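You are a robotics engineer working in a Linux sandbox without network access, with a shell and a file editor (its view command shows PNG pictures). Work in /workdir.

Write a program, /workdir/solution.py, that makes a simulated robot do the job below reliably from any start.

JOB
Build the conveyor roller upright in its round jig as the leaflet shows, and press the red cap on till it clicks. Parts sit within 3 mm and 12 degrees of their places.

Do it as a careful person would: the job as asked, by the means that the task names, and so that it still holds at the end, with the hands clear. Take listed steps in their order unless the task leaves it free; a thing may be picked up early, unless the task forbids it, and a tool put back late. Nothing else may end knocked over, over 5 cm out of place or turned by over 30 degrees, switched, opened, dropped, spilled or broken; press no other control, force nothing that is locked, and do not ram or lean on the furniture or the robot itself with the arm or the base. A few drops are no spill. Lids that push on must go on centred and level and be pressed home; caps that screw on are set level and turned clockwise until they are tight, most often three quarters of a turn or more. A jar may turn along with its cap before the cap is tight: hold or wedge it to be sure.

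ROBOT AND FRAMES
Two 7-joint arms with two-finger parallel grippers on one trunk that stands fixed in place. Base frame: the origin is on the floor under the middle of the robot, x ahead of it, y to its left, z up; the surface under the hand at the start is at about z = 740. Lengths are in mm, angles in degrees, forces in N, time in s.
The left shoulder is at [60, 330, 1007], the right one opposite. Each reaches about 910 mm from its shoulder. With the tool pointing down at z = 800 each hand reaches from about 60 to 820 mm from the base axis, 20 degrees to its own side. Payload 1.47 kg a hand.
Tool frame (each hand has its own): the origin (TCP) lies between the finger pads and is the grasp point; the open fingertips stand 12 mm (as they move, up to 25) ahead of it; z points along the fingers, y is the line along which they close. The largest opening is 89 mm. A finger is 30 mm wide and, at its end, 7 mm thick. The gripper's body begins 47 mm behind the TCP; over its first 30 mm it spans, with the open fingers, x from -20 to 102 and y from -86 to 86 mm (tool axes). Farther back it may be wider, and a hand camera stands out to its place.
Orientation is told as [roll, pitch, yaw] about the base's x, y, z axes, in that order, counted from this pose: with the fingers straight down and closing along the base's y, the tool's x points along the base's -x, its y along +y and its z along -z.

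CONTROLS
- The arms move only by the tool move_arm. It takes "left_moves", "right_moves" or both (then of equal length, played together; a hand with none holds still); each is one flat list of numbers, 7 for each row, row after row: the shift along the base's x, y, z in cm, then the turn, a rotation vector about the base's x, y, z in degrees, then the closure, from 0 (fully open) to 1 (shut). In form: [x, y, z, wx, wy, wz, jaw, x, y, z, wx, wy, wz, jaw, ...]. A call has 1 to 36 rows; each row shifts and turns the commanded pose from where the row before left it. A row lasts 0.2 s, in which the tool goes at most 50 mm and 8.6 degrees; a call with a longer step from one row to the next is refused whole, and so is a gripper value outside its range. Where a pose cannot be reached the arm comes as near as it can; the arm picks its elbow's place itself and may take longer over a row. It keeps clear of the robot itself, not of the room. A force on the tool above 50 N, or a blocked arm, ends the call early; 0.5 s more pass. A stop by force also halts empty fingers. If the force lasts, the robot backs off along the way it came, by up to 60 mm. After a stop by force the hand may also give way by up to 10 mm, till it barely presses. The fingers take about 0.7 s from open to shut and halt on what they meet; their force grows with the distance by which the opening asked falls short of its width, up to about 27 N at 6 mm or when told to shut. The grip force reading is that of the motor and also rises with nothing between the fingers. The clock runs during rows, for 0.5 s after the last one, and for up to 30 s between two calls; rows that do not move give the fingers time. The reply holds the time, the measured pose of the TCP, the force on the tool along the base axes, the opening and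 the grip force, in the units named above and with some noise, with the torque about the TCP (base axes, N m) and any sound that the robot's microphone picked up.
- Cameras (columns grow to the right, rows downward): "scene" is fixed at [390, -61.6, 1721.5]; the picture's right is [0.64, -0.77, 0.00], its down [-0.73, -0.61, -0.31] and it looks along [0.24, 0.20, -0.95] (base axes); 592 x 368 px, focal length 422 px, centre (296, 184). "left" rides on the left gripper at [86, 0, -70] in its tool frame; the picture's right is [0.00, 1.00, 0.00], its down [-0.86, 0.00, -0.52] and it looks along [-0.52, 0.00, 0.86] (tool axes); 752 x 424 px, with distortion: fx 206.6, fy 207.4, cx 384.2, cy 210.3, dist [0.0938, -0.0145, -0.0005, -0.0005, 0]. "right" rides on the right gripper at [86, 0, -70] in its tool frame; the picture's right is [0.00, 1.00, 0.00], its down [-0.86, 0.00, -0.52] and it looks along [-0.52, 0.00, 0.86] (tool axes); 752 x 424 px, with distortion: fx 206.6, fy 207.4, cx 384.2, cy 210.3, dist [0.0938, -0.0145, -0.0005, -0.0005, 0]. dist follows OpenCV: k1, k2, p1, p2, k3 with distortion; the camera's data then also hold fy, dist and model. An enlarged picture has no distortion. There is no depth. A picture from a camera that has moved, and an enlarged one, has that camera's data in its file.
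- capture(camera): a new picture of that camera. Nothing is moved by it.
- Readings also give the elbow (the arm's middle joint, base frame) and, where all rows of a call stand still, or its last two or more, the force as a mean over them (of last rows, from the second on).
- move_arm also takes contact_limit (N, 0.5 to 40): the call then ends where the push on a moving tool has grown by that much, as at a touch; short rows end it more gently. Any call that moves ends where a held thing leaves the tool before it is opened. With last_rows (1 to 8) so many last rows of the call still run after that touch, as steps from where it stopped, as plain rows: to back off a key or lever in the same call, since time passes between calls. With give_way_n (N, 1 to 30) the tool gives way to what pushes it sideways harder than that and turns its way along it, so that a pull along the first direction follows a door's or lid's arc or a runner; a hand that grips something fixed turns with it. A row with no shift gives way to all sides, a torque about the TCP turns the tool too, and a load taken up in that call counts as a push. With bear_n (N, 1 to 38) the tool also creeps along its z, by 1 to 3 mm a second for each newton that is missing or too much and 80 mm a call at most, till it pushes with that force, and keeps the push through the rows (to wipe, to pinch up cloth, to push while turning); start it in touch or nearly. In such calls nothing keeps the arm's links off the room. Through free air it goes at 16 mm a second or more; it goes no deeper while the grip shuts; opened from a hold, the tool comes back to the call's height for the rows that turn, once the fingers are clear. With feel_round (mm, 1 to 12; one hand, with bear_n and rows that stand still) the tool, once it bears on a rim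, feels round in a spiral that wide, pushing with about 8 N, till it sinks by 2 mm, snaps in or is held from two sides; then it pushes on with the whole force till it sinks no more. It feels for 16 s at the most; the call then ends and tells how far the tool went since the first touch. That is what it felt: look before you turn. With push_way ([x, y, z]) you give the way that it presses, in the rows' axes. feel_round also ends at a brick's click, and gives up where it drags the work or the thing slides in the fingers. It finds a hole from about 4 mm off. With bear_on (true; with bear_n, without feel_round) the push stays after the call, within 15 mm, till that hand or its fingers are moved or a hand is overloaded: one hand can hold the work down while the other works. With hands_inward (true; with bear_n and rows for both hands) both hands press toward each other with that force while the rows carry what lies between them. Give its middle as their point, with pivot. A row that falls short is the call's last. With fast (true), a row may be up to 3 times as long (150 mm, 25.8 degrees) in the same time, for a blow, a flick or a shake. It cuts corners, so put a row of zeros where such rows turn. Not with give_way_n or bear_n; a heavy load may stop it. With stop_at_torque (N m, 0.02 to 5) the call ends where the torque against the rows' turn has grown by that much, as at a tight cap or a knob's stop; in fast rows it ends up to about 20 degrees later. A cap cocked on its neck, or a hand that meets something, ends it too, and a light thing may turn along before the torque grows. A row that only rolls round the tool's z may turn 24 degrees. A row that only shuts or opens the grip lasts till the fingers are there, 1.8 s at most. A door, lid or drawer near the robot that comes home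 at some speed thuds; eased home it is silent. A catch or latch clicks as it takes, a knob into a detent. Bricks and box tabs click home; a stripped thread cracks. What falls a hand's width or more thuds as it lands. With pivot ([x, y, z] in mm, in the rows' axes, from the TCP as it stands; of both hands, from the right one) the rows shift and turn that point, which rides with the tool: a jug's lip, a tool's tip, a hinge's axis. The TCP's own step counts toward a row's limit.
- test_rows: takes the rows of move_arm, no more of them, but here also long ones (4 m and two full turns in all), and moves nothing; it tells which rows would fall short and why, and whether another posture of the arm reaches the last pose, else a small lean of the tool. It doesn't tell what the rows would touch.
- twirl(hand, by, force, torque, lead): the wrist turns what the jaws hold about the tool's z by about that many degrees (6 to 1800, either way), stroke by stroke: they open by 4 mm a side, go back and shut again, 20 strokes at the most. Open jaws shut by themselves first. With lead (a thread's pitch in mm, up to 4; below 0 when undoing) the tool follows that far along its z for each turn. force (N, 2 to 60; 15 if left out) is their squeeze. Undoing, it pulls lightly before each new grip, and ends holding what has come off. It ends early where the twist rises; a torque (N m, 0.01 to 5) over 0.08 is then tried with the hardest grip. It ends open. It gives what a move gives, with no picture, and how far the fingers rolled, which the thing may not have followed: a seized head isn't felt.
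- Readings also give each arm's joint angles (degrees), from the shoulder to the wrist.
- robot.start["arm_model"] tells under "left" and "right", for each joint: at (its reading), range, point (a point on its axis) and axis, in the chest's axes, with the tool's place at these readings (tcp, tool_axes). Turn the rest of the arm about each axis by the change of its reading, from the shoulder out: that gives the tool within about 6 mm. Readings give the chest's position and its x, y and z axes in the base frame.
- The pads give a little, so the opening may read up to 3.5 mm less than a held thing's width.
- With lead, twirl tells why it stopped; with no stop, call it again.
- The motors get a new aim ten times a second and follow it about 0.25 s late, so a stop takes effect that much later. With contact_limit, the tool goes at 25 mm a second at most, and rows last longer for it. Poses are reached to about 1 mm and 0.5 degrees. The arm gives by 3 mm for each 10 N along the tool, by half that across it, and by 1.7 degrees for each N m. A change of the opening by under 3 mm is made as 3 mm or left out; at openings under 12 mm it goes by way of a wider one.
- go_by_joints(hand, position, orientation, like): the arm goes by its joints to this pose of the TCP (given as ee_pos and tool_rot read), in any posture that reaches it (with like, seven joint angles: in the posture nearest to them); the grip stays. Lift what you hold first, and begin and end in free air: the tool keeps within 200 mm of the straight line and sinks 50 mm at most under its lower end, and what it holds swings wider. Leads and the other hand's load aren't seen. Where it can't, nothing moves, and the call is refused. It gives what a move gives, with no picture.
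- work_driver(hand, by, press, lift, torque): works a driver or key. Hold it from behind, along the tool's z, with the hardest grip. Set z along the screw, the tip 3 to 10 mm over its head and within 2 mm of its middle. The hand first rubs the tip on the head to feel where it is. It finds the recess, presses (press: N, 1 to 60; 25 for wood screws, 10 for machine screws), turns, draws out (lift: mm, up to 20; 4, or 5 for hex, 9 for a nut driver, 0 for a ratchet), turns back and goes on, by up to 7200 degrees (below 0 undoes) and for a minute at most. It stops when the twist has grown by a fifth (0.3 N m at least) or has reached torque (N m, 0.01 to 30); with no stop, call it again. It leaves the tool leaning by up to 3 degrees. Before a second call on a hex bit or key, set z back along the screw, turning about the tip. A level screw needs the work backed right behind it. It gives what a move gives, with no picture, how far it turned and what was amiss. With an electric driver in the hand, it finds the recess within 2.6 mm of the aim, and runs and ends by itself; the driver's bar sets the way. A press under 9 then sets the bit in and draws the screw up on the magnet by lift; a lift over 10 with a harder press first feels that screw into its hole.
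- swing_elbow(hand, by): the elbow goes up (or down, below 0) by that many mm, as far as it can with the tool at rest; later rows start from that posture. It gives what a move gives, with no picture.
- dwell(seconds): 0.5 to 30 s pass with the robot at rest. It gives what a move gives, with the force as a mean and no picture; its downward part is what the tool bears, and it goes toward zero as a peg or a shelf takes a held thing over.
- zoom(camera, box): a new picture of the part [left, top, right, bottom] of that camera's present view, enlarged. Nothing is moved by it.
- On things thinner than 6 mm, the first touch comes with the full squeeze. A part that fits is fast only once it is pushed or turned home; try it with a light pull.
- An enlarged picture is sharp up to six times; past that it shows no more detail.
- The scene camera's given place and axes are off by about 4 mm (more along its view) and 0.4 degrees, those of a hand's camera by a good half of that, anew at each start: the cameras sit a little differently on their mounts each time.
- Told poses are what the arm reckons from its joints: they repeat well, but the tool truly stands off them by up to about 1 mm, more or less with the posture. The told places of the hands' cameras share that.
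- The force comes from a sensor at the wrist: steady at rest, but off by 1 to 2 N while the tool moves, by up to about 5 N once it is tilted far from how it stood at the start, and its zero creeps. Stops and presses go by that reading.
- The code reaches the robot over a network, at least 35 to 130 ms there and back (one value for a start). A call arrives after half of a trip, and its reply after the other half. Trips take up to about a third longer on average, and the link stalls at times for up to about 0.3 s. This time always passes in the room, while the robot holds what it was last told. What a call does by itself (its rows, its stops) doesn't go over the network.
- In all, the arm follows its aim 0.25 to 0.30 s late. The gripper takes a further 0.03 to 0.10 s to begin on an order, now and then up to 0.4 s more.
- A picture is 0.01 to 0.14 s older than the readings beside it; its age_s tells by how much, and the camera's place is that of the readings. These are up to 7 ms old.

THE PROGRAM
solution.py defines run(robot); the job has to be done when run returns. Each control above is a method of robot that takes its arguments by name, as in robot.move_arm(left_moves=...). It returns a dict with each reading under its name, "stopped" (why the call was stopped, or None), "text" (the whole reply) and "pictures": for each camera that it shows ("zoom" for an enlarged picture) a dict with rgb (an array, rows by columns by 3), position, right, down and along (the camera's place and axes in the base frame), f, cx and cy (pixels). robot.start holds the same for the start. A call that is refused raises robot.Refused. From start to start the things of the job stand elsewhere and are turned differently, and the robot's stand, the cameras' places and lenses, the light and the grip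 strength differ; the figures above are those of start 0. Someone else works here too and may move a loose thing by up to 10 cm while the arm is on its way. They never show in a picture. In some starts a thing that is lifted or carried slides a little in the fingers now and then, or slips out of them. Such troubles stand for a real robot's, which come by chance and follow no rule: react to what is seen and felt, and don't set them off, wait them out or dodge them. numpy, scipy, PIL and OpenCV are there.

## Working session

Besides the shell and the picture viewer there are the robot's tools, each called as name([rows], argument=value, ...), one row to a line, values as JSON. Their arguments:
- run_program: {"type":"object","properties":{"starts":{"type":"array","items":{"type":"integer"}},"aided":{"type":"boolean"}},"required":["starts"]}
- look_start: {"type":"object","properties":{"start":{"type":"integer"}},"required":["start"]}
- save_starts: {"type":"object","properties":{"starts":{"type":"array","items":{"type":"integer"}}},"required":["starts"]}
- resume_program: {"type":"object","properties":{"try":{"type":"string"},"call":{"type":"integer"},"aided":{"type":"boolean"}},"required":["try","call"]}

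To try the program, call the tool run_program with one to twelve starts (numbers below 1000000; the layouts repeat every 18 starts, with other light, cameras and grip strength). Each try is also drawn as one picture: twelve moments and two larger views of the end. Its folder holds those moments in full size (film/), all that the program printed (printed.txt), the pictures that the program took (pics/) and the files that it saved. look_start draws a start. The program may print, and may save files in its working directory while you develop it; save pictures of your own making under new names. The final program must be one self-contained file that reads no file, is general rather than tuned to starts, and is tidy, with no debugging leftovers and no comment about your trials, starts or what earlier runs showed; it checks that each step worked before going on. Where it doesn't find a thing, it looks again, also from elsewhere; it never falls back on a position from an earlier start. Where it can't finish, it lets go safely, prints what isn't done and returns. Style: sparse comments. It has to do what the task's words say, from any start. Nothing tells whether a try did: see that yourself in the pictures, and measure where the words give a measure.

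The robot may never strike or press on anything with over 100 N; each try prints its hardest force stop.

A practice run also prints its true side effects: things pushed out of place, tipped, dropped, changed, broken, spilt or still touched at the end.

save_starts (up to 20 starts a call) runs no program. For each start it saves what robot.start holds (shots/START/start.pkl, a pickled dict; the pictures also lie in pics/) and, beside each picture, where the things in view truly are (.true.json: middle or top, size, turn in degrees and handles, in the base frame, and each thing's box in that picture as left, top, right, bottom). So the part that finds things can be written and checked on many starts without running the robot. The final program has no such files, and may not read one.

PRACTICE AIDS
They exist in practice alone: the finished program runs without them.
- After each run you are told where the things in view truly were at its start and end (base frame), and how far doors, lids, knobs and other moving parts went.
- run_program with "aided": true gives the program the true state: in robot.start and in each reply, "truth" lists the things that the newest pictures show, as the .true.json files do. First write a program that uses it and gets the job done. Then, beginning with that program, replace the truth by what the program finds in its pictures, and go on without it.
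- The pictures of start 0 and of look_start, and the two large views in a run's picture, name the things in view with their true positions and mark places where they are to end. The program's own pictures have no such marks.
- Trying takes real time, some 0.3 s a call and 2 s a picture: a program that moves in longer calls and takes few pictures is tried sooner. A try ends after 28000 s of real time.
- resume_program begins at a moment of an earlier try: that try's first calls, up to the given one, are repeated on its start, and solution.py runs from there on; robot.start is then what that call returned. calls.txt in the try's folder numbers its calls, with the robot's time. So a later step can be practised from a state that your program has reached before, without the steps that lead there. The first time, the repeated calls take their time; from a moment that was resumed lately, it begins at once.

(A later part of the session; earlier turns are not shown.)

```bash
cd /workdir/dev; cat p5_bench.py
```

```text
# ---------------------------------------------------------------- the bench

class Bench:
    """What is known of the board and the things on it."""

    def __init__(self):
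        self.top = 746.0
        self.low = self.high = None
        self.jig = self.tip = None
        self.posts = []
        self.loose = []
        self.mistaken = []
        self.built = []

    @property
    def middle(self):
        return np.r_[(self.low + self.high) / 2, self.top]

    @property
    def boss(self):
        return self.jig.at(JIG.height / 2)

    @property
    def seat(self):
        """The height at which the next part comes to rest."""
        return self.boss[2] + COLLAR + sum(part.height for part in self.built[1:])

    @property
    def jig_shape(self):
        return JIG.shape if len(self.built) < 2 else replace(JIG.shape, rings=JIG.shape.rings[:2])

    def off_board(self, points):
        return np.maximum(self.low - points[..., :2], points[..., :2] - self.high).max(-1)

    def floor(self, points):
        return self.top - BOARD_THICKNESS * (self.off_board(points) > 2.5)

    def on_shaft(self, z):
        foot = self.boss - BOTTOM_PIN / 2 * UP
        return foot + (self.tip.middle - foot) * (z - foot[2]) / (self.tip.middle[2] - foot[2])

    def columns(self, without=None, built=None):
        """All obstacles as upright columns: x, y, radius and top."""
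        built = self.built if built is None else built
        boss = self.boss
        columns = [[*boss[:2], 45, boss[2] - 23], [*boss[:2], 16, boss[2]]] + self.posts
        if built:
            columns.append([*boss[:2], 7, boss[2] + SHAFT.height - BOTTOM_PIN + 2])
            tops = boss[2] + COLLAR + np.cumsum([part.height for part in built[1:]])
            columns += [[*boss[:2], part.width / 2, top] for part, top in zip(built[1:], tops)]
        for part, pose in self.loose:
            if pose is without:
                continue
            if part is SHAFT:
                columns += [[*pose.at(h)[:2], 9, pose.middle[2] + 9] for h in range(-80, 81, 10)]
            else:
                across, upright = length(pose.axis[:2]), abs(pose.axis[2])
                columns.append([*pose.middle[:2], np.hypot(part.width, across * part.height) / 2,
                                pose.middle[2] + (upright * part.height + across * part.width) / 2])
        return np.array(columns)

    def find_board(self, views):
        points = []
        for view in views:
            labels, count = ndimage.label(ndimage.binary_opening(greenish(view), iterations=3))
            if count:
                pixels = np.argwhere(labels == 1 + np.bincount(labels.ravel())[1:].argmax())[::5, ::-1]
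                points.append(view.onto(pixels.astype(float), self.top)[:, :2])
        if not points:
            raise Setback("the board is not in sight")
        self.low, self.high = np.percentile(np.concatenate(points), [0.05, 99.95], axis=0)
        if np.prod(self.high - self.low) < 1e5:
            raise Setback("too little of the board is in sight")

    def find_jig(self, views):
        found = []
        for view in views:
            for contrast, pixel in spots(view, JIG, self.top)[:4]:
                guess = Pose(view.onto(pixel, self.top + 15) + 5.5 * UP)
                ray = unit(guess.middle - view.position)
                spread = [[5, 0, 0, 0, 0, 0], [0, 5, 0, 0, 0, 0], [*ray * (1 if self.jig else 12), 0, 0, 0]]
                pose = fit([view], self.jig_shape, guess, spread, blurs=(3, 1.5, 0.7, 0.3))
                if pose.match > 0.35 and self.off_board(pose.middle) < 30:
                    found.append((pose.match + contrast, pose))
        if not found:
            raise Setback("the jig is not in sight")
        return max(found, key=lambda f: f[0])[1]

    def hidden_by_stack(self, view, pixel):
        """Whether the pixel shows the jig or what stands in it."""
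        columns = self.columns()[:2 + len(self.posts) + len(self.built)]
        return any(length(view.onto(pixel, z)[:2] - (x, y)) < radius + 3
                   for x, y, radius, top in columns for z in np.arange(top, self.top, -8.0))

    def candidates(self, view, part):
        """The pixels at which a loose part of this kind may be, each with its contrast."""
        found = []
        for contrast, pixel in spots(view, part, self.top)[:30]:
            place = view.onto(pixel, self.top + 7)
            if part.colour in HUES or (place[0] > self.low[0] - 45 and view.shows(place[None])[0]
                                       and not self.hidden_by_stack(view, pixel)):
                found.append((contrast * (0.4 if self.off_board(place) > 35 else 1), pixel))
        return sorted(found, key=lambda spot: -spot[0])[:10]

    def sightings(self, view, part):
        if part is SHAFT:
            poses = [fit_lying_shaft([view], guess) for guess in shaft_guesses(view, self.top)]
            return [(pose.match, pose) for pose in poses if pose.match > 0.15]
        found = []
        for contrast, pixel in self.candidates(view, part):
            shape = replace(part.shape, hexagons=())
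            pose = best_fit([view], shape, upright_guesses(view, part, pixel, self.top), [3, 3, 1, 3, 3, 0])
            if part.colour in HUES or pose.match + contrast > 0.55:
                found.append((pose.match + contrast, pose))
        return found

    def take_stock(self, views):
        """Lists the loose parts anew, the likeliest sightings of each kind."""
        wanted = [SHAFT, *STACK][len(self.built):]
        self.loose = []
        for part in dict.fromkeys(wanted):
            def likelihood(sighting):
                merit, pose = sighting
                doubts = sum(kind is part and length((at - pose.middle)[:2]) < 20 for kind, at in self.mistaken)
                return merit * 0.4 ** (doubts + (self.off_board(pose.middle) > 35))
            kept = []
            for _, pose in sorted((s for view in views for s in self.sightings(view, part)), key=likelihood)[::-1]:
                if len(kept) < wanted.count(part) and all(length(pose.middle - k.middle) > 30 for k in kept):
                    kept.append(pose)
            self.loose += [(part, pose) for pose in kept]

    def update(self, old, part=None, new=None):
        self.loose = [entry for entry in self.loose if entry[1] is not old] + ([(part, new)] if new else [])

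    def free_places(self):
        """Places on the board with room round them, the roomiest and most central first."""
        places = np.array([[x, y, self.top] for x in np.arange(self.low[0] + 45, self.high[0] - 40, 25)
                           for y in np.arange(self.low[1] + 60, self.high[1] - 55, 25)])
        columns = self.columns()
        room = (np.linalg.norm(places[:, None, :2] - columns[:, :2], axis=2) - columns[:, 2]).min(1)
        merit = np.minimum(room, 75) - 0.08 * np.linalg.norm(places - self.middle + [50, 0, 0], axis=1)
        return [places[k] for k in np.argsort(-merit) if room[k] > 38]


# ---------------------------------------------------------------- planning

@lru_cache
def hand_points(opening):
    """The hand as balls in the tool frame: x, y, z and radius."""
    half, tip = opening / 2, tip_reach(opening)
    boxes = [([-21, 0, -100], [29, 51, -46]), ([-38, 0, -150], [38, 51, -100]), ([-56, 0, -120], [-33, 25, -80]),
             ([-15, half, tip - 40], [15, half + 7, tip]), ([-10, half + 7, tip - 56], [10, half + 16, tip - 9]),
             ([-15, half, -75], [15, half * 0.75 + 50, tip - 50])]
    points = [np.stack(np.meshgrid(*[np.linspace(a, b, 2 + int((b - a) / 8)) for a, b in zip(low, high)]), -1)
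              for low, high in boxes]
    camera = [(75, -76), (95, -64), (110, -87), (90, -99)]
    points += [line([a[0], y, a[1]], [b[0], y, b[1]], 6)[:, 0] for a, b in zip(camera, camera[1:] + camera[:1])
               for y in (0, 6, 13)]
    points = np.concatenate([p.reshape(-1, 3) for p in points])
    points = np.concatenate([points, points * [1, -1, 1]])
    return np.r_[np.c_[points, np.zeros(len(points))], [[0, 0, z, 50] for z in range(-180, -241, -20)]]


def park_pose(arm):
    return np.array([350.0, 290.0 * arm.kinematics.outward, 1100.0]), leaning(0, 40)


def upright_hold(held, azimuth):
    """Tool axes, turned to the azimuth, with which the held part stands upright."""
    rot = leaning(azimuth)
    return turn_between(rot @ held.axis, UP) @ rot


@dataclass
class Reach:
    arm: Arm
    pos: np.ndarray
    rot: np.ndarray
    opening: float
    cost: float

    def holding(self, pose):
        """The pose that a part has in the tool frame once the pads have squared it up."""
        held = pose.inside(self.pos, self.rot)
        return Pose(held.middle * [1, 0, 1], turn_between(held.axis, unit(held.axis * [1, 0, 1])) @ held.rot)


class Planner:
    def __init__(self, bench):
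        self.bench = bench

    def balls(self, arm, pos, rot, opening):
        hand = hand_points(round(opening))
        back, wrist = arm.kinematics.wrist(pos, rot)
        onward = unit(arm.kinematics.shoulder - wrist) + 0.1 * UP
        forearm = np.r_[np.linspace(back, wrist, 4), wrist + np.arange(20, 161, 20)[:, None] * onward]
        return np.r_[pos + hand[:, :3] @ rot.T, forearm], np.r_[hand[:, 3], np.full(len(forearm), 50)]

    def floor_gap(self, arm, pos, rot, opening):
        points, radii = self.balls(arm, pos, rot, opening)
        return (points[:, 2] - radii - self.bench.floor(points)).min()

    def gap(self, arm, pos, rot, opening, columns):
        points, radii = self.balls(arm, pos, rot, opening)
        low = points[:, 2] - radii < columns[:, 3].max() + 15
        points, radii = points[low, None], radii[low, None]
        aside = np.hypot(points[..., 0] - columns[:, 0], points[..., 1] - columns[:, 1]) - columns[:, 2] - 2
        return (np.maximum(aside, points[..., 2] - columns[:, 3]) - radii).min(initial=15)

    def strain(self, arm, pos, rot):
        """How awkward a pose is for the arm; infinite if it is out of reach."""
        body = arm.kinematics
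        back, wrist = body.wrist(pos, rot)
        stretch, out = length(wrist - body.shoulder), body.outward * (wrist - body.shoulder)[1]
        idle = park_pose(arm)[0] * [1, -1, 1]
        if not 130 < stretch < 638 or out > 50 or length((back - idle)[:2]) < 150:
            return np.inf
        twist = abs(wrap(azimuth_of(np.cross(UP, rot[:, 1])) - azimuth_of(back - body.shoulder)))
        return np.inf if twist > 135 else twist + max(stretch - 590, 0) + 0.15 * max(-out - 330, 0) + max(out, 0)

    def over(self, arm, pos, rot, hang=0.0):
        """Where the hand can come in and leave above pos. `hang` is how far a held thing reaches below the TCP."""
        clear = max(self.bench.columns()[:, 3].max() + 52, self.bench.top + 150) if self.bench.jig else pos[2]
        high = np.r_[pos[:2], max(pos[2], clear + max(hang, 28))]
        wrist = arm.kinematics.wrist(high, rot)[1] - arm.kinematics.shoulder
        excess = length(wrist[:2]) - np.sqrt(max(625 ** 2 - wrist[2] ** 2, 0))
        return high - max(excess, 0) * unit(wrist * [1, 1, 0])

    def confirmed(self, options):
        """The cheapest option that the arm's joints allow."""
        for reach in sorted((o for o in options if o.cost < np.inf), key=lambda o: o.cost)[:12]:
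            body = reach.arm.kinematics
            joints, _ = body.posture(reach.pos, reach.rot)
            if joints is not None and body.follow(joints, self.over(reach.arm, reach.pos, reach.rot), reach.rot) is not None:
                return reach
        return None

    def reach(self, arm, pos, rot, opening, columns, cost=0.0):
        """A pose that the hand comes down to from above, with what it costs."""
        cost += self.strain(arm, pos, rot)
        if cost < np.inf:
            way = np.linspace(pos + HOVER * UP, self.over(arm, pos, rot), 4)
            gap = min(self.gap(arm, at, rot, opening, columns) for at in (pos, *way[1:3]))
            cost += 5 * max(10 - gap, 0) if gap > 1 else np.inf
        return Reach(arm, pos, rot, opening, cost)

    def pinches(self, arm, part, pose, columns):
        """Grips on a standing part, with the pads' low corners at its foot."""
        for azimuth in range(-130, 131, 10):
            rot = leaning(azimuth)
            pos = pose.at(CORNER_RISE - part.height / 2) - rot @ finger_corner(part.width - 1.5)
            if self.strain(arm, pos, rot) < np.inf:
                lift = max(0, *(1.5 - self.floor_gap(arm, pos, rot, part.width + extra) for extra in (-1.5, 12)))
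                if lift < 7:
                    cost = 8 * lift + 300 * abs(pose.axis @ rot[:, 1])
                    yield self.reach(arm, pos + lift * UP, rot, part.width + 12, columns, cost)

    def side_grips(self, arm, part, pose, columns):
        """Grips on a lying part from which it can be stood up."""
        room = pose.middle[2] - self.bench.floor(pose.middle) - 1.5
        for way in (1, -1) if part.reversible else (1,):
            for lean in (-22, -12, -4):
                rot = leaning(azimuth_of(way * pose.axis), lean)
                depth = min(10, (room + 15 * np.sin(np.radians(lean))) / np.cos(np.radians(lean)))
                pos = pose.at(-2.5 * (part is SHAFT)) - (tip_reach(part.width) - depth) * rot[:, 2]
                if depth > 2:
                    yield self.reach(arm, pos, rot, part.width + 14, columns, 2 * lean + 44 + 10 * max(5 - depth, 0))

    def grips(self, arms, part, pose, built=None):
        columns = self.bench.columns(pose, built)
        ways = self.pinches if tilt_of(pose.axis) < 45 else self.side_grips
        return [reach for arm in arms for reach in ways(arm, part, pose, columns) if reach.cost < np.inf]

    def ways_on(self, arm, part, held):
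        """Poses at which the hand can let go of the part at its place in the stack."""
        bench = self.bench
        columns, azimuths = bench.columns(), np.arange(-130, 131, 10.0)
        if part is SHAFT:
            seated, travel, drops = bench.boss + (SHAFT.height / 2 - BOTTOM_PIN) * UP, BOTTOM_PIN, (0,)
        else:
            seated = np.r_[bench.boss[:2], bench.seat + part.height / 2]
            travel = bench.tip.middle[2] - bench.seat
            drops = np.arange(0, np.clip(travel - TOP_PIN - 12, 1, 26), 2)
            if part.six_sided:
                first = azimuth_of(bench.tip.rot[:, 0]) - azimuth_of(upright_hold(held, 0) @ held.rot[:, 0])
                azimuths = wrap(first + np.arange(0, 360, 60))
        for azimuth in azimuths:
            rot = upright_hold(held, azimuth)
            pos = seated - rot @ held.middle
            cost = max(self.strain(arm, pos + rise * UP, rot) for rise in (0, travel + 15))
            for drop in drops if cost < np.inf else ():
                if self.gap(arm, pos + drop * UP, rot, part.width - 1.5, columns) > 0.8:
                    yield Reach(arm, pos + drop * UP, rot, part.width + 14, cost + drop)
                    break

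    def straight_plan(self, arms, part, pose):
        """A grip from which the same hand can put the part in its place."""
        if part is not SHAFT and tilt_of(pose.axis) > 5:
            return None
        options = []
        for arm in arms:
            onward = None
            for grip in sorted(self.grips([arm], part, pose), key=lambda reach: reach.cost)[:8]:
                if onward is None or part.six_sided or part is SHAFT:
                    onward = min((way.cost for way in self.ways_on(arm, part, grip.holding(pose))), default=np.inf)
                options.append(replace(grip, cost=grip.cost + onward))
        return self.confirmed(options)

    def plan(self, arms, part, pose):
        grip = self.straight_plan(arms, part, pose) or self.confirmed(self.grips(arms, part, pose))
        if grip is None:
            raise Setback(f"no hand can get at the {part.name}")
        return grip

    def serves_stack(self, arm):
        """Whether the arm can work at the top of the stack from a wide enough range of sides."""
        top = self.bench.boss + 160 * UP
        return sum(self.strain(arm, top - rot @ finger_corner(30), rot) < np.inf
                   for rot in map(leaning, range(-130, 131, 10))) > 6

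    def way_down(self, arm, arms, part, held):
        """A pose at which the hand can stand the part on a free place, from where it can go into the stack."""
        columns = self.bench.columns()
        takers = [other for other in arms if self.serves_stack(other)] or arms
        for place in self.bench.free_places()[:60]:
            standing = Pose(place + part.height / 2 * UP)
            if min((grip.cost for grip in self.grips(takers, part, standing, [SHAFT, *STACK])), default=np.inf) > 45:
                continue
            options = []
            for azimuth in range(-130, 131, 10):
                rot = upright_hold(held, azimuth)
                pos = standing.middle - rot @ held.middle
                lift = max(0, 1.0 - self.floor_gap(arm, pos, rot, part.width))
                options.append(self.reach(arm, pos + lift * UP, rot, part.width + 14, columns))
            way = self.confirmed([option for option in options if option.cost < 70])
            if way:
                return way
        raise Setback(f"there is no free place for the {part.name}")
```

```bash
cd /workdir/dev; cat p6_job.py; cat tail.py; cat mk.sh
```

```text
# ---------------------------------------------------------------- the job

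class Job:
    def __init__(self, robot):
        self.arms = [Arm(robot, side) for side in ("left", "right")]
        self.bench = Bench()
        self.planner = Planner(self.bench)
        self.load = None
        self.surveys = 0

    # ---- getting about

    def hang(self, rot):
        """How far the held part reaches below the TCP."""
        if not self.load:
            return 0.0
        _, part, held = self.load
        return -(rot @ held.middle)[2] + (abs((rot @ held.axis)[2]) * part.height + part.width) / 2

    def rise(self, arm):
        high = self.planner.over(arm, arm.aim, arm.aim_rot, self.hang(arm.aim_rot))
        if high[2] > arm.aim[2] + 1:
            arm.go(arm.aim + min(HOVER, high[2] - arm.aim[2]) * UP, step=15)
            arm.go(high, step=30)

    def park(self, arm):
        if not arm.parked:
            self.rise(arm)
            arm.travel(*park_pose(arm))
            arm.parked = True

    def come_over(self, arm, pos, rot):
        for other in self.arms:
            if other is not arm:
                self.park(other)
        self.rise(arm)
        arm.travel(self.planner.over(arm, pos, rot, self.hang(rot)), rot, toward=pos)

    def look_from(self, arm, eye, rot, point, zoom):
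        pos = eye - rot @ CAMERA_PLACE
        self.come_over(arm, pos, rot)
        arm.go(opening=FULL_OPENING, rest=2)
        return arm.look(point, zoom)

    # ---- looking

    def get_ready(self):
        for arm in self.arms:
            self.park(arm)
            arm.go(opening=FULL_OPENING, rest=1)
        self.bench.find_board([arm.look(np.array([600.0, 0.0, self.bench.top]), 1.1) for arm in self.arms])
        for arm in self.arms:
            self.calibrate(arm)
        self.survey()

    def calibrate(self, arm):
        """Finds where the hand's camera truly sits, by the fingers' outline against the board."""
        for ahead, aside in ((-20, 170), (20, 90), (-10, 230), (30, 30)):
            arm.mount = np.zeros(3)
            rot = leaning(0)
            eye = self.bench.middle + [ahead, aside * arm.kinematics.outward, 340]
            view = self.look_from(arm, eye, rot, eye - rot @ (CAMERA_PLACE - [0, 0, 5]), 2.6)
            (pos, rot, opening), view.hand = view.hand, None
            guesses = [Pose(pos + deeper * view.axes[2] + lower * view.axes[1], rot)
                       for deeper in (-7, 0, 7) for lower in (-5, 0, 5)]
            pads = best_fit([view], Pads(opening), guesses, [2, 2, 2, 0, 0, 0], blurs=(1, 0.5, 0.2), trust=0.001)
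            if pads.match > 0.68:
                arm.mount = (pos - pads.middle) @ rot
                return
        raise Setback(f"the {arm.side} camera does not see its fingers well")

    def survey(self):
        """Looks over the whole board, each time from somewhere else."""
        bench = self.bench
        ahead, aside, height = ((-110, 170, 450), (-40, 110, 420), (-130, 250, 470), (-70, 210, 380))[self.surveys % 4]
        self.surveys += 1
        views = []
        for arm in self.arms:
            side = arm.kinematics.outward
            eye = bench.middle + [ahead, aside * side, height]
            views.append(self.look_from(arm, eye, leaning(0, 23), bench.middle + [-15, 170 * side, 0], height / 250))
        jig = bench.find_jig(views)
        if bench.jig is None or length((jig.middle - bench.jig.middle)[:2]) > 5:
            bench.jig = jig
            self.measure_jig(self.look_at_stack())
            bench.top = bench.jig.middle[2] - JIG.height / 2
        bench.find_board(views)
        bench.take_stock(views)

    def look_at_stack(self):
        bench = self.bench
        back, height = (100, 335) if bench.built else (30, 230)
        options = []
        for arm in self.arms:
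            azimuth = azimuth_of(bench.boss - arm.kinematics.shoulder)
            eye, rot = bench.boss - back * heading(azimuth) + height * UP, leaning(azimuth)
            options.append((self.planner.strain(arm, eye - rot @ CAMERA_PLACE, rot) + 40 * arm.parked, eye, rot, arm))
        _, eye, rot, arm = min(options, key=lambda option: option[0])
        return self.look_from(arm, eye, rot, bench.boss + (65 if bench.built else -10) * UP, 4)

    def measure_jig(self, view, depth=4.0):
        bench = self.bench
        jig = fit([view], bench.jig_shape, bench.jig, [3, 3, depth, 0, 0, 0])
        if jig.match < 0.35:
            raise Setback("the jig is not where it was")
        if bench.tip:
            bench.tip = Pose(bench.tip.middle + jig.middle - bench.jig.middle, bench.tip.rot)
        bench.jig = jig

    def measure_tip(self, view, spread=2.0, free=None):
        bench = self.bench
        z = bench.boss[2] + SHAFT.height - BOTTOM_PIN
        shape = shaft_top(free or z - bench.seat)
        guess = Pose(np.r_[bench.tip.middle[:2], z], bench.tip.rot)
        tip = fit([view], replace(shape, hexagons=(), prism=()), guess, [spread, spread, 0, 0, 0, 0],
                  blurs=(0.6, 0.3, 0.1))
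        if shape.hexagons:
            turned = [Pose(tip.middle, tip.rot @ turn(UP * angle)) for angle in range(-30, 30, 3)]
            tip = max(turned, key=lambda pose: match_of([view], shape, pose, 0.2))
            tip = fit([view], shape, tip, [0.2, 0.2, 0.3, 0, 0, 2], blurs=(0.2, 0.1))
        if tip.match < 0.15:
            raise Setback("the shaft's tip is not where it was")
        bench.tip = tip

    def inspect(self, part):
        """The part's pose if it is in the jig or on the shaft."""
        bench = self.bench
        view = self.look_at_stack()
        self.measure_jig(view, 0)
        if part is SHAFT:
            guess = Pose(bench.boss + (SHAFT.height / 2 - BOTTOM_PIN) * UP)
            turned = [Pose(guess.middle, turn(UP * angle)) for angle in range(0, 60, 15)]
            swings = [[*np.cross(np.radians(axis), 70 * UP), *axis] for axis in np.eye(3)[:2]]
            pose = best_fit([view], SHAFT.shape, turned, swings + [[0, 0, 1, 0, 0, 0], [0, 0, 0, 0, 0, 6]])
            if pose.match < 0.2:
                return None
            bench.tip = Pose(pose.at(SHAFT.height / 2), turn(UP * azimuth_of(pose.rot[:, 0])))
            return pose
        shape = replace(part.shape, hexagons=(), teeth=())
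        places = [Pose(bench.on_shaft(z + part.height / 2)) for z in np.arange(bench.seat - 2, bench.tip.middle[2] + 2)]
        guesses = sorted(places, key=lambda pose: -match_of([view], shape, pose, 1.0))[:9:4] + [places[2]]
        pose = max((fit_part([view], part, guess, 1.5, 1.5) for guess in guesses), key=lambda pose: pose.match)
        astray = length(pose.middle - bench.on_shaft(pose.middle[2]))
        return pose if pose.match > 0.6 * part.sure and astray < 5 else None

    def locate(self, arm, part, expected):
        """Finds the part from high above, near where it was seen last."""
        bench = self.bench
        arm.go(opening=FULL_OPENING, rest=2)
        view = arm.look(expected.middle, 2.6 if part is SHAFT else 3)
        if part is SHAFT:
            guesses = [expected, Pose(expected.middle, expected.rot @ turn([180, 0, 0]))]
            pose = max((fit_lying_shaft([view], guess) for guess in guesses), key=lambda pose: pose.match)
            pose = pose if pose.match > 0.3 else None
        else:
            pixels = [pixel for _, pixel in bench.candidates(view, part)]
            pixels.sort(key=lambda pixel: length(pixel - view.project(expected.middle)))
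            pose = recognise(view, part, pixels[:4], bench.top)
        if pose is None:
            bench.mistaken.append((part, expected.middle))
            raise Setback(f"the {part.name} is not where it was seen")
        return pose

    def refine(self, arm, part, pose):
        """The part's pose from close above."""
        if part is SHAFT:
            pose = fit_lying_shaft([arm.look(pose.middle, 2.4)], pose)
        else:
            view = arm.look(pose.middle, 4)
            pose = fit_part([view], part, pose, 1.5, 3)
            floor = self.bench.top - BOARD_THICKNESS * (pose.middle[2] - part.height / 2 < self.bench.top - 3)
            if tilt_of(pose.axis) < 4 and abs(pose.middle[2] - part.height / 2 - floor) < 3:
                level = turn_between(pose.axis, UP) @ pose.rot
                guess = Pose(view.onto(view.project(pose.middle), floor + part.height / 2), level)
                pose = Pose(fit([view], part.shape, guess, [0.5, 0.5, 0, 0, 0, 0], blurs=(0.3, 0.1)).middle,
                            level, pose.match)
        if pose.match < 0.65 * part.sure:
            raise Setback(f"the {part.name} is no longer under the hand")
        return pose

    def look_in_hand(self):
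        """Measures how the part sits between the fingers. Returns the picture."""
        arm, part, held = self.load
        if abs(arm.width - part.width + 1) > 4:
            raise Setback(f"the {part.name} is not between the fingers")
        view = arm.look(arm.pos + arm.rot @ held.at(35 if part is SHAFT else 0), 1.3 if part is SHAFT else
                        4 if part.width > 30 else 6)
        pos, rot, _ = view.hand
        if part is SHAFT:
            pose = fit([view], part.shape, held.carried(pos, rot), along(rot, [1, 0.2, 1, 0.2, 1, 0.2]),
                       blurs=(0.6, 0.3, 0.1), trust=0.01)
        else:
            pose = fit_part([view], part, held.carried(pos, rot), 1.5, 3)
            if pose.match < part.sure:
                guesses = [Pose(held.middle + rot.T @ (sunk * UP), turn([0, pitch, 0]) @ held.rot).carried(pos, rot)
                           for pitch in (-25, -10, 10, 25) for sunk in (0, -6)]
                pose = max([pose] + [fit_part([view], part, guess) for guess in guesses], key=lambda p: p.match)
            if pose.match < 0.6 * part.sure:
                raise Setback(f"the {part.name} sits badly between the fingers")
        self.load = arm, part, pose.inside(pos, rot)
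        return view

    # ---- picking up and putting down

    def pick(self, part, pose, on_shaft=False):
        bench, planner = self.bench, self.planner
        grip = planner.plan(self.arms, part, pose)
        arm = grip.arm
        self.come_over(arm, grip.pos, grip.rot)
        if not on_shaft:
            expected, pose = pose, self.locate(arm, part, pose)
            bench.update(expected, part, pose)
            first, grip = grip, planner.plan(self.arms, part, pose)
            arm = grip.arm
            if arm is not first.arm or length(grip.pos - first.pos) > 10 or length(grip.rot - first.rot) > 0.01:
                self.come_over(arm, grip.pos, grip.rot)
        arm.go(opening=FULL_OPENING)
        arm.go(grip.pos + HOVER * UP, grip.rot, step=30, rest=2)
        expected, pose = pose, self.refine(arm, part, pose)
        bench.update(expected)
        pos = grip.pos + pose.middle - expected.middle
        if part is SHAFT:
            grip.rot = turn(UP * (azimuth_of(pose.axis) - azimuth_of(expected.axis))) @ grip.rot
            bench.posts = bench.posts or [[*pose.at(h)[:2], 13, pose.middle[2] + 1] for h in (-37.5, 32.5)]
        grip.pos = pos + max(0, 1.2 - planner.floor_gap(arm, pos, grip.rot, part.width - 1.5)) * UP
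        arm.go(opening=grip.opening)
        arm.settle(grip.pos + HOVER * UP, grip.rot, 0.8)
        self.feel_down(arm, grip.pos[2] + 8 - grip.pos[2] - HOVER, 4)
        if arm.stopped or not self.feel_down(arm, -8, 1.5):
            if arm.pos[2] > grip.pos[2] + 3:
                raise Setback(f"the fingers met something beside the {part.name}")
            arm.go(arm.aim + 2.5 * UP)
        arm.go(rest=2)
        grip.pos, grip.rot = arm.pos, arm.rot
        arm.move(opening=0, rest=2)
        if abs(arm.width - part.width + 1) > 4:
            raise Setback(f"the fingers missed the {part.name}")
        self.load = arm, part, grip.holding(pose)
        arm.go(arm.aim + HOVER * UP, step=10, rest=2)
        self.look_in_hand()

    def feel_down(self, arm, by, step, force=4):
        """Lowers the hand. Returns False if it met something."""
        return arm.shift(by * UP, step=step, contact_limit=force)

    def let_go(self, opening):
        arm, self.load = self.load[0], None
        arm.go(opening=opening, rest=1)

    def put_aside(self):
        arm, part, held = self.load
        way = self.planner.way_down(arm, self.arms, part, held)
        self.come_over(arm, way.pos, way.rot)
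        arm.go(way.pos + HOVER * UP, step=30)
        arm.go(way.pos + 12 * UP, step=15)
        self.feel_down(arm, -14, 1)
        self.let_go(way.opening)
        pose = Pose(held.carried(arm.pos, arm.rot).middle * [1, 1, 0] + (self.bench.top + part.height / 2) * UP,
                    arm.rot @ held.rot)
        self.bench.update(None, part, pose)
        self.rise(arm)
        return pose

    def fetch(self, part):
        """Ends with the part held so that it can go into the stack, after standing it elsewhere if need be."""
        poses = [pose for kind, pose in self.bench.loose if kind is part]
        if not poses:
            raise Setback(f"the {part.name} is not in sight")
        pose = min(poses, key=lambda p: length(p.middle - self.bench.boss))
        for _ in range(4):
            self.pick(part, pose)
            way = self.way_on()
            if way:
                return way
            pose = self.put_aside()
        raise Setback(f"the {part.name} cannot be held the right way")

    def way_on(self):
        arm, part, held = self.load
        if part is not SHAFT and abs(np.degrees(np.arctan2(held.axis[0], -held.axis[2])) - LEAN) > 9:
            return None
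        return self.planner.confirmed(self.planner.ways_on(arm, part, held))

    def clear_the_way(self):
        """Moves the parts that the stack would later bar the way to."""
        for part, pose in list(self.bench.loose):
            grips = self.planner.grips(self.arms, part, pose, [SHAFT, *STACK])
            if part is not SHAFT and min((grip.cost for grip in grips), default=np.inf) > 120:
                self.pick(part, pose)
                self.put_aside()

    # ---- building

    def stand_shaft(self, way):
        bench = self.bench
        arm, _, held = self.load
        ahead = unit(way.rot[:, 2] * [1, 1, 0])
        inward = np.cross(UP, ahead) * np.sign(np.cross(UP, ahead) @ (arm.kinematics.shoulder - way.pos) + 1e-6)
        beside = way.pos + (BOTTOM_PIN + 25) * UP - 55 * ahead + 45 * inward
        self.come_over(arm, beside, way.rot)
        arm.go(beside, rest=2)
        self.measure_jig(arm.look(bench.boss, 4), 0)
        for offset in ((0, 0), (2.2, 0), (-2.2, 0), (4.4, 0), (-4.4, 0), (0, 2.2), (0, -2.2)):
            self.look_in_hand()
            held = self.load[2]
            rot = turn_between(way.rot @ held.axis, UP) @ way.rot
            aim = bench.boss + offset[0] * ahead + offset[1] * inward
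            arm.settle(aim + 6 * UP - rot @ held.at(-SHAFT.height / 2), rot)
            self.feel_down(arm, -6 - BOTTOM_PIN - 4, 1.2)
            if held.carried(arm.pos, arm.rot).at(-SHAFT.height / 2)[2] < bench.boss[2] - 12:
                self.let_go(way.opening + 10)
                arm.go(arm.aim - 45 * ahead, step=15)
                return
            arm.go(arm.aim + 8 * UP, rest=2)
        raise Setback("the shaft does not go into the jig")

    def line_up(self, part, rot, twist=0.0):
        """Brings the part's bore right over the shaft's tip. Returns the tool axes."""
        arm, _, held = self.load
        tip = self.bench.tip
        rot = turn_between(rot @ held.axis, UP) @ rot
        if part.six_sided:
            rot = turn(UP * (wrap(azimuth_of(tip.rot[:, 0]) - azimuth_of(rot @ held.rot[:, 0]), 60) + twist)) @ rot
        arm.settle(tip.middle + 6 * UP - rot @ held.at(-part.height / 2), rot, 0.4)
        return rot

    def foot_height(self):
        arm, part, held = self.load
        return held.carried(arm.pos, arm.rot).at(-part.height / 2)[2]

    def thread(self, part, way):
        bench = self.bench
        arm = way.arm
        ahead = unit(way.rot[:, 2] * [1, 1, 0])
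        lowest = bench.seat + (way.pos + way.rot @ self.load[2].middle)[2] - part.height / 2 - bench.seat
        behind = way.pos + (bench.tip.middle[2] + 8 - lowest) * UP - (part.width / 2 + 16) * ahead
        self.come_over(arm, behind, way.rot)
        arm.go(behind, step=20, rest=2)
        self.look_in_hand()
        self.measure_tip(arm.look(bench.tip.at(-15), 6))
        rot = way.rot
        for _ in range(4):
            rot = self.line_up(part, rot)
            if part.shape.bore:
                self.measure_tip(self.look_in_hand(), 0.8, 3 if not part.six_sided else None)
                rot = self.line_up(part, rot)
            if self.slide_down(part, lowest):
                self.let_go(way.opening)
                arm.go(arm.aim + 1.5 * UP - (part.width / 2 + 32) * ahead, step=15)
                return
            arm.go(arm.aim + (bench.tip.middle[2] + 8 - self.foot_height()) * UP, step=5, rest=2)
            self.look_in_hand()
        raise Setback(f"the {part.name} does not go down the shaft")

    def slide_down(self, part, lowest):
        arm, bench = self.load[0], self.bench
        tip = bench.tip.middle[2]
        end = lowest - (1.5 if lowest < bench.seat + 1 else 0)
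        for twist in (15, -30, 45, None) if part.six_sided else (None,):
            for z, step in ((tip - TOP_PIN - 5, 1.2), (lowest + 4, 4), (end, 1)):
                z = max(z, end)
                if z < self.foot_height() - 0.3:
                    foot = self.foot_height()
                    goal = arm.aim + bench.on_shaft(z) - bench.on_shaft(foot)
                    if not arm.move(goal, step=step, contact_limit=5):
                        break
            foot = self.foot_height()
            if foot < lowest + 3 or (part is CAP and foot < tip - 2):
                return True
            if twist is None or foot > tip - 15:
                return False
            axis = bench.on_shaft(arm.aim[2])
            spin = turn(UP * twist)
            arm.go(arm.aim + 4 * UP)
            for _ in range(3):
                third = turn(UP * twist / 3)
                arm.go(axis + third @ (arm.aim - axis), third @ arm.aim_rot)
        return False

    def press_cap(self, cap):
        bench = self.bench
        options = [Reach(arm, cap.at(CAP.height / 2) - rot @ finger_corner(0), rot, 0, 0)
                   for arm in self.arms for rot in map(leaning, range(-90, 91, 10))]
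        way = self.planner.confirmed([replace(o, cost=self.planner.strain(o.arm, o.pos, o.rot) + 40 * o.arm.parked)
                                      for o in options])
        arm = way.arm
        self.come_over(arm, way.pos, way.rot)
        arm.go(opening=0, rest=1)
        arm.settle(way.pos + 6 * UP)
        self.feel_down(arm, -12, 1, 3)
        arm.go(rest=3)
        for _ in range(14):
            arm.shift(-1 * UP, rest=3)
            if "click" in arm.text or arm.force[2] > 42 or arm.stopped:
                break
        arm.shift(25 * UP, step=5)

    def add(self, part):
        bench = self.bench
        for attempt in range(8):
            try:
                pose = None
                if attempt:
                    self.recover()
                    pose = self.inspect(part)
                if pose is None:
                    way = self.fetch(part)
                    self.stand_shaft(way) if part is SHAFT else self.thread(part, way)
                    pose = self.inspect(part)
                if pose is None:
                    raise Setback(f"the {part.name} is not in its place")
                if part is CAP:
                    self.press_cap(pose)
                    pose = self.inspect(part)
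                if part is not SHAFT and pose.at(-part.height / 2)[2] > bench.seat + 2.5:
                    raise GiveUp(f"the {part.name} is stuck on the shaft")
                bench.built.append(part)
                return
            except Setback as trouble:
                print(f"Trying again: {trouble}.")
        raise GiveUp(f"the {part.name} could not be put in its place")

    def recover(self):
        if self.load:
            arm, part, _ = self.load
            if abs(arm.width - part.width + 1) < 4:
                self.put_aside()
            self.load = None
        for arm in self.arms:
            if not arm.parked:
                arm.move(opening=max(arm.opening, arm.width + 14))
                self.rise(arm)
        self.survey()

    def build(self):
        self.get_ready()
        self.clear_the_way()
        for part in (SHAFT, *STACK):
            self.add(part)

    def withdraw(self):
        for arm in self.arms:
            self.park(arm)


def run(robot):
    job = Job(robot)
    try:
        job.build()
    except (Setback, GiveUp) as trouble:
        print(f"Not finished: {trouble}.")
    job.withdraw()


# ================= development logging
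import pickle, time, traceback
_log = open('log.txt', 'w', buffering=1); _views = []; _depth = [0]; _t0 = time.time(); _state = {'t': 0, 'truth': {}}
def _f(x):
    if isinstance(x, Pose): return f"Pose({np.round(x.middle,1).tolist()} tilt {tilt_of(x.axis):.1f}@{azimuth_of(x.axis):.0f} spin {azimuth_of(x.rot[:,0])%60:.1f} m {x.match:.2f})"
    if isinstance(x, Part): return x.name
    if isinstance(x, Arm): return x.side
    if isinstance(x, View): return f"view{x.n}"
    if isinstance(x, Reach): return f"Reach({x.arm.side} {np.round(x.pos).tolist()} az {azimuth_of(np.cross(x.rot[:,1],UP))+180:.0f} lean {tilt_of(-x.rot[:,2]):.0f} cost {x.cost:.0f})"
    if isinstance(x, np.ndarray): return 'R' if x.ndim > 1 else str(np.round(x, 1).tolist())
    if isinstance(x, (list, tuple)): return '[' + ', '.join(map(_f, x)) + ']'
    if isinstance(x, float): return f"{x:.1f}"
    return str(x)
def _p(*a): print(f"{_state['t']:6.1f} {time.time()-_t0:4.0f} " + ' ' * _depth[0], *a, file=_log)
def _wrap(cls, name, after=None, enter=True):
    fn = getattr(cls, name)
    def w(self, *a, **k):
        if enter: _p(name, *map(_f, a))
        _depth[0] += 1
        try: r = fn(self, *a, **k)
        except Exception as e:
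            _depth[0] -= 1; _p(name, '!!', repr(e)[:150]); raise
        _depth[0] -= 1
        if after or r is not None: _p(name, '->', _f(r) if r is not None else '', after(self) if after else '')
        return r
    setattr(cls, name, w)
def _held(j):
    a, p, h = j.load
    return f"held {np.round(h.middle,1).tolist()} lean {np.degrees(np.arctan2(h.axis[0],-h.axis[2])):.1f} roll {np.degrees(h.axis[1]):.1f} m {h.match:.2f} w {a.width}"
for _n in ('pick', 'put_aside', 'stand_shaft', 'thread', 'press_cap', 'add', 'recover', 'survey'):
    if hasattr(Job, _n): _wrap(Job, _n)
for _n in ('inspect', 'locate', 'refine', 'way_on'): _wrap(Job, _n, enter=False)
_wrap(Job, 'slide_down', lambda j: f"foot {j.foot_height():.1f} seat {j.bench.seat:.1f}", False)
_wrap(Job, 'look_in_hand', _held, False)
_wrap(Job, 'measure_jig', lambda j: _f(j.bench.jig) + f' v{len(_views)-1}', False)
_wrap(Job, 'measure_tip', lambda j: _f(j.bench.tip) + f' v{len(_views)-1}', False)
_wrap(Job, 'calibrate', lambda j: _f([a.mount for a in j.arms]), False)
_wrap(Planner, 'plan', enter=False); _wrap(Planner, 'way_down', enter=False)
_wrap(Bench, 'take_stock', lambda b: f"board {_f(b.low)} {_f(b.high)} {b.top:.1f}" + ''.join(f"\n\t\t{p.name} {_f(q)}" for p, q in b.loose), False)
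_look = Arm.look
def _look2(self, *a):
    v = _look(self, *a); v.n = len(_views)
    _views.append(dict(rgb=v.rgb.astype('u1'), position=v.position, right=v.axes[0], down=v.axes[1], along=v.axes[2], f=v.focal,
                       cx=v.middle[0] + .5, cy=v.middle[1] + .5, hand=v.hand, t=_state['t'], truth=_state.get('last')))
    return v
Arm.look = _look2
class _Spy:
    def __init__(self, robot): self._r = robot; self._n = 0
    def __getattr__(self, name):
        fn = getattr(self._r, name)
        if name in ('start', 'Refused'): return fn
        def call(**k):
            r = fn(**k); self._n += 1; _state['t'] = r.get('t', _state['t']); _state['last'] = r.get('truth')
            side = k.get('hand') or ('left' if 'left_moves' in k else 'right')
            odd = [l for l in r['text'].split('\n') if any(w in l for w in ('sound', 'lean', 'short', 'heard'))]
            if name != 'zoom' and (r['stopped'] or odd or _state.get('verbose')):
                _p(f'   #{self._n}', side, r[side + '_ee_pos'], 'F', r.get(side + '_mean force', r[side + '_force']), 'w', r[side + '_grip_width'], str(r['stopped'])[:110], *[o[:150] for o in odd])
            return r
        return call
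_press = Job.press_cap
def _press2(self, *a):
    _state['verbose'] = True
    try: return _press(self, *a)
    finally: _state['verbose'] = False
Job.press_cap = _press2
_run = run
def run(robot):
    try: _run(_Spy(robot))
    except Exception: _p(traceback.format_exc()); print(traceback.format_exc()[-600:])
    pickle.dump(_views, open('views.pkl', 'wb'))
cd /workdir/dev; cat p[0-9]*.py > final.py; cat final.py ${1:-tail.py} > ../solution.py; python3 -m pyflakes final.py 2>/dev/null; python3 -c "exec(open('../solution.py').read().replace(\"open('log.txt'\",\"open('/dev/null'\"))"
```

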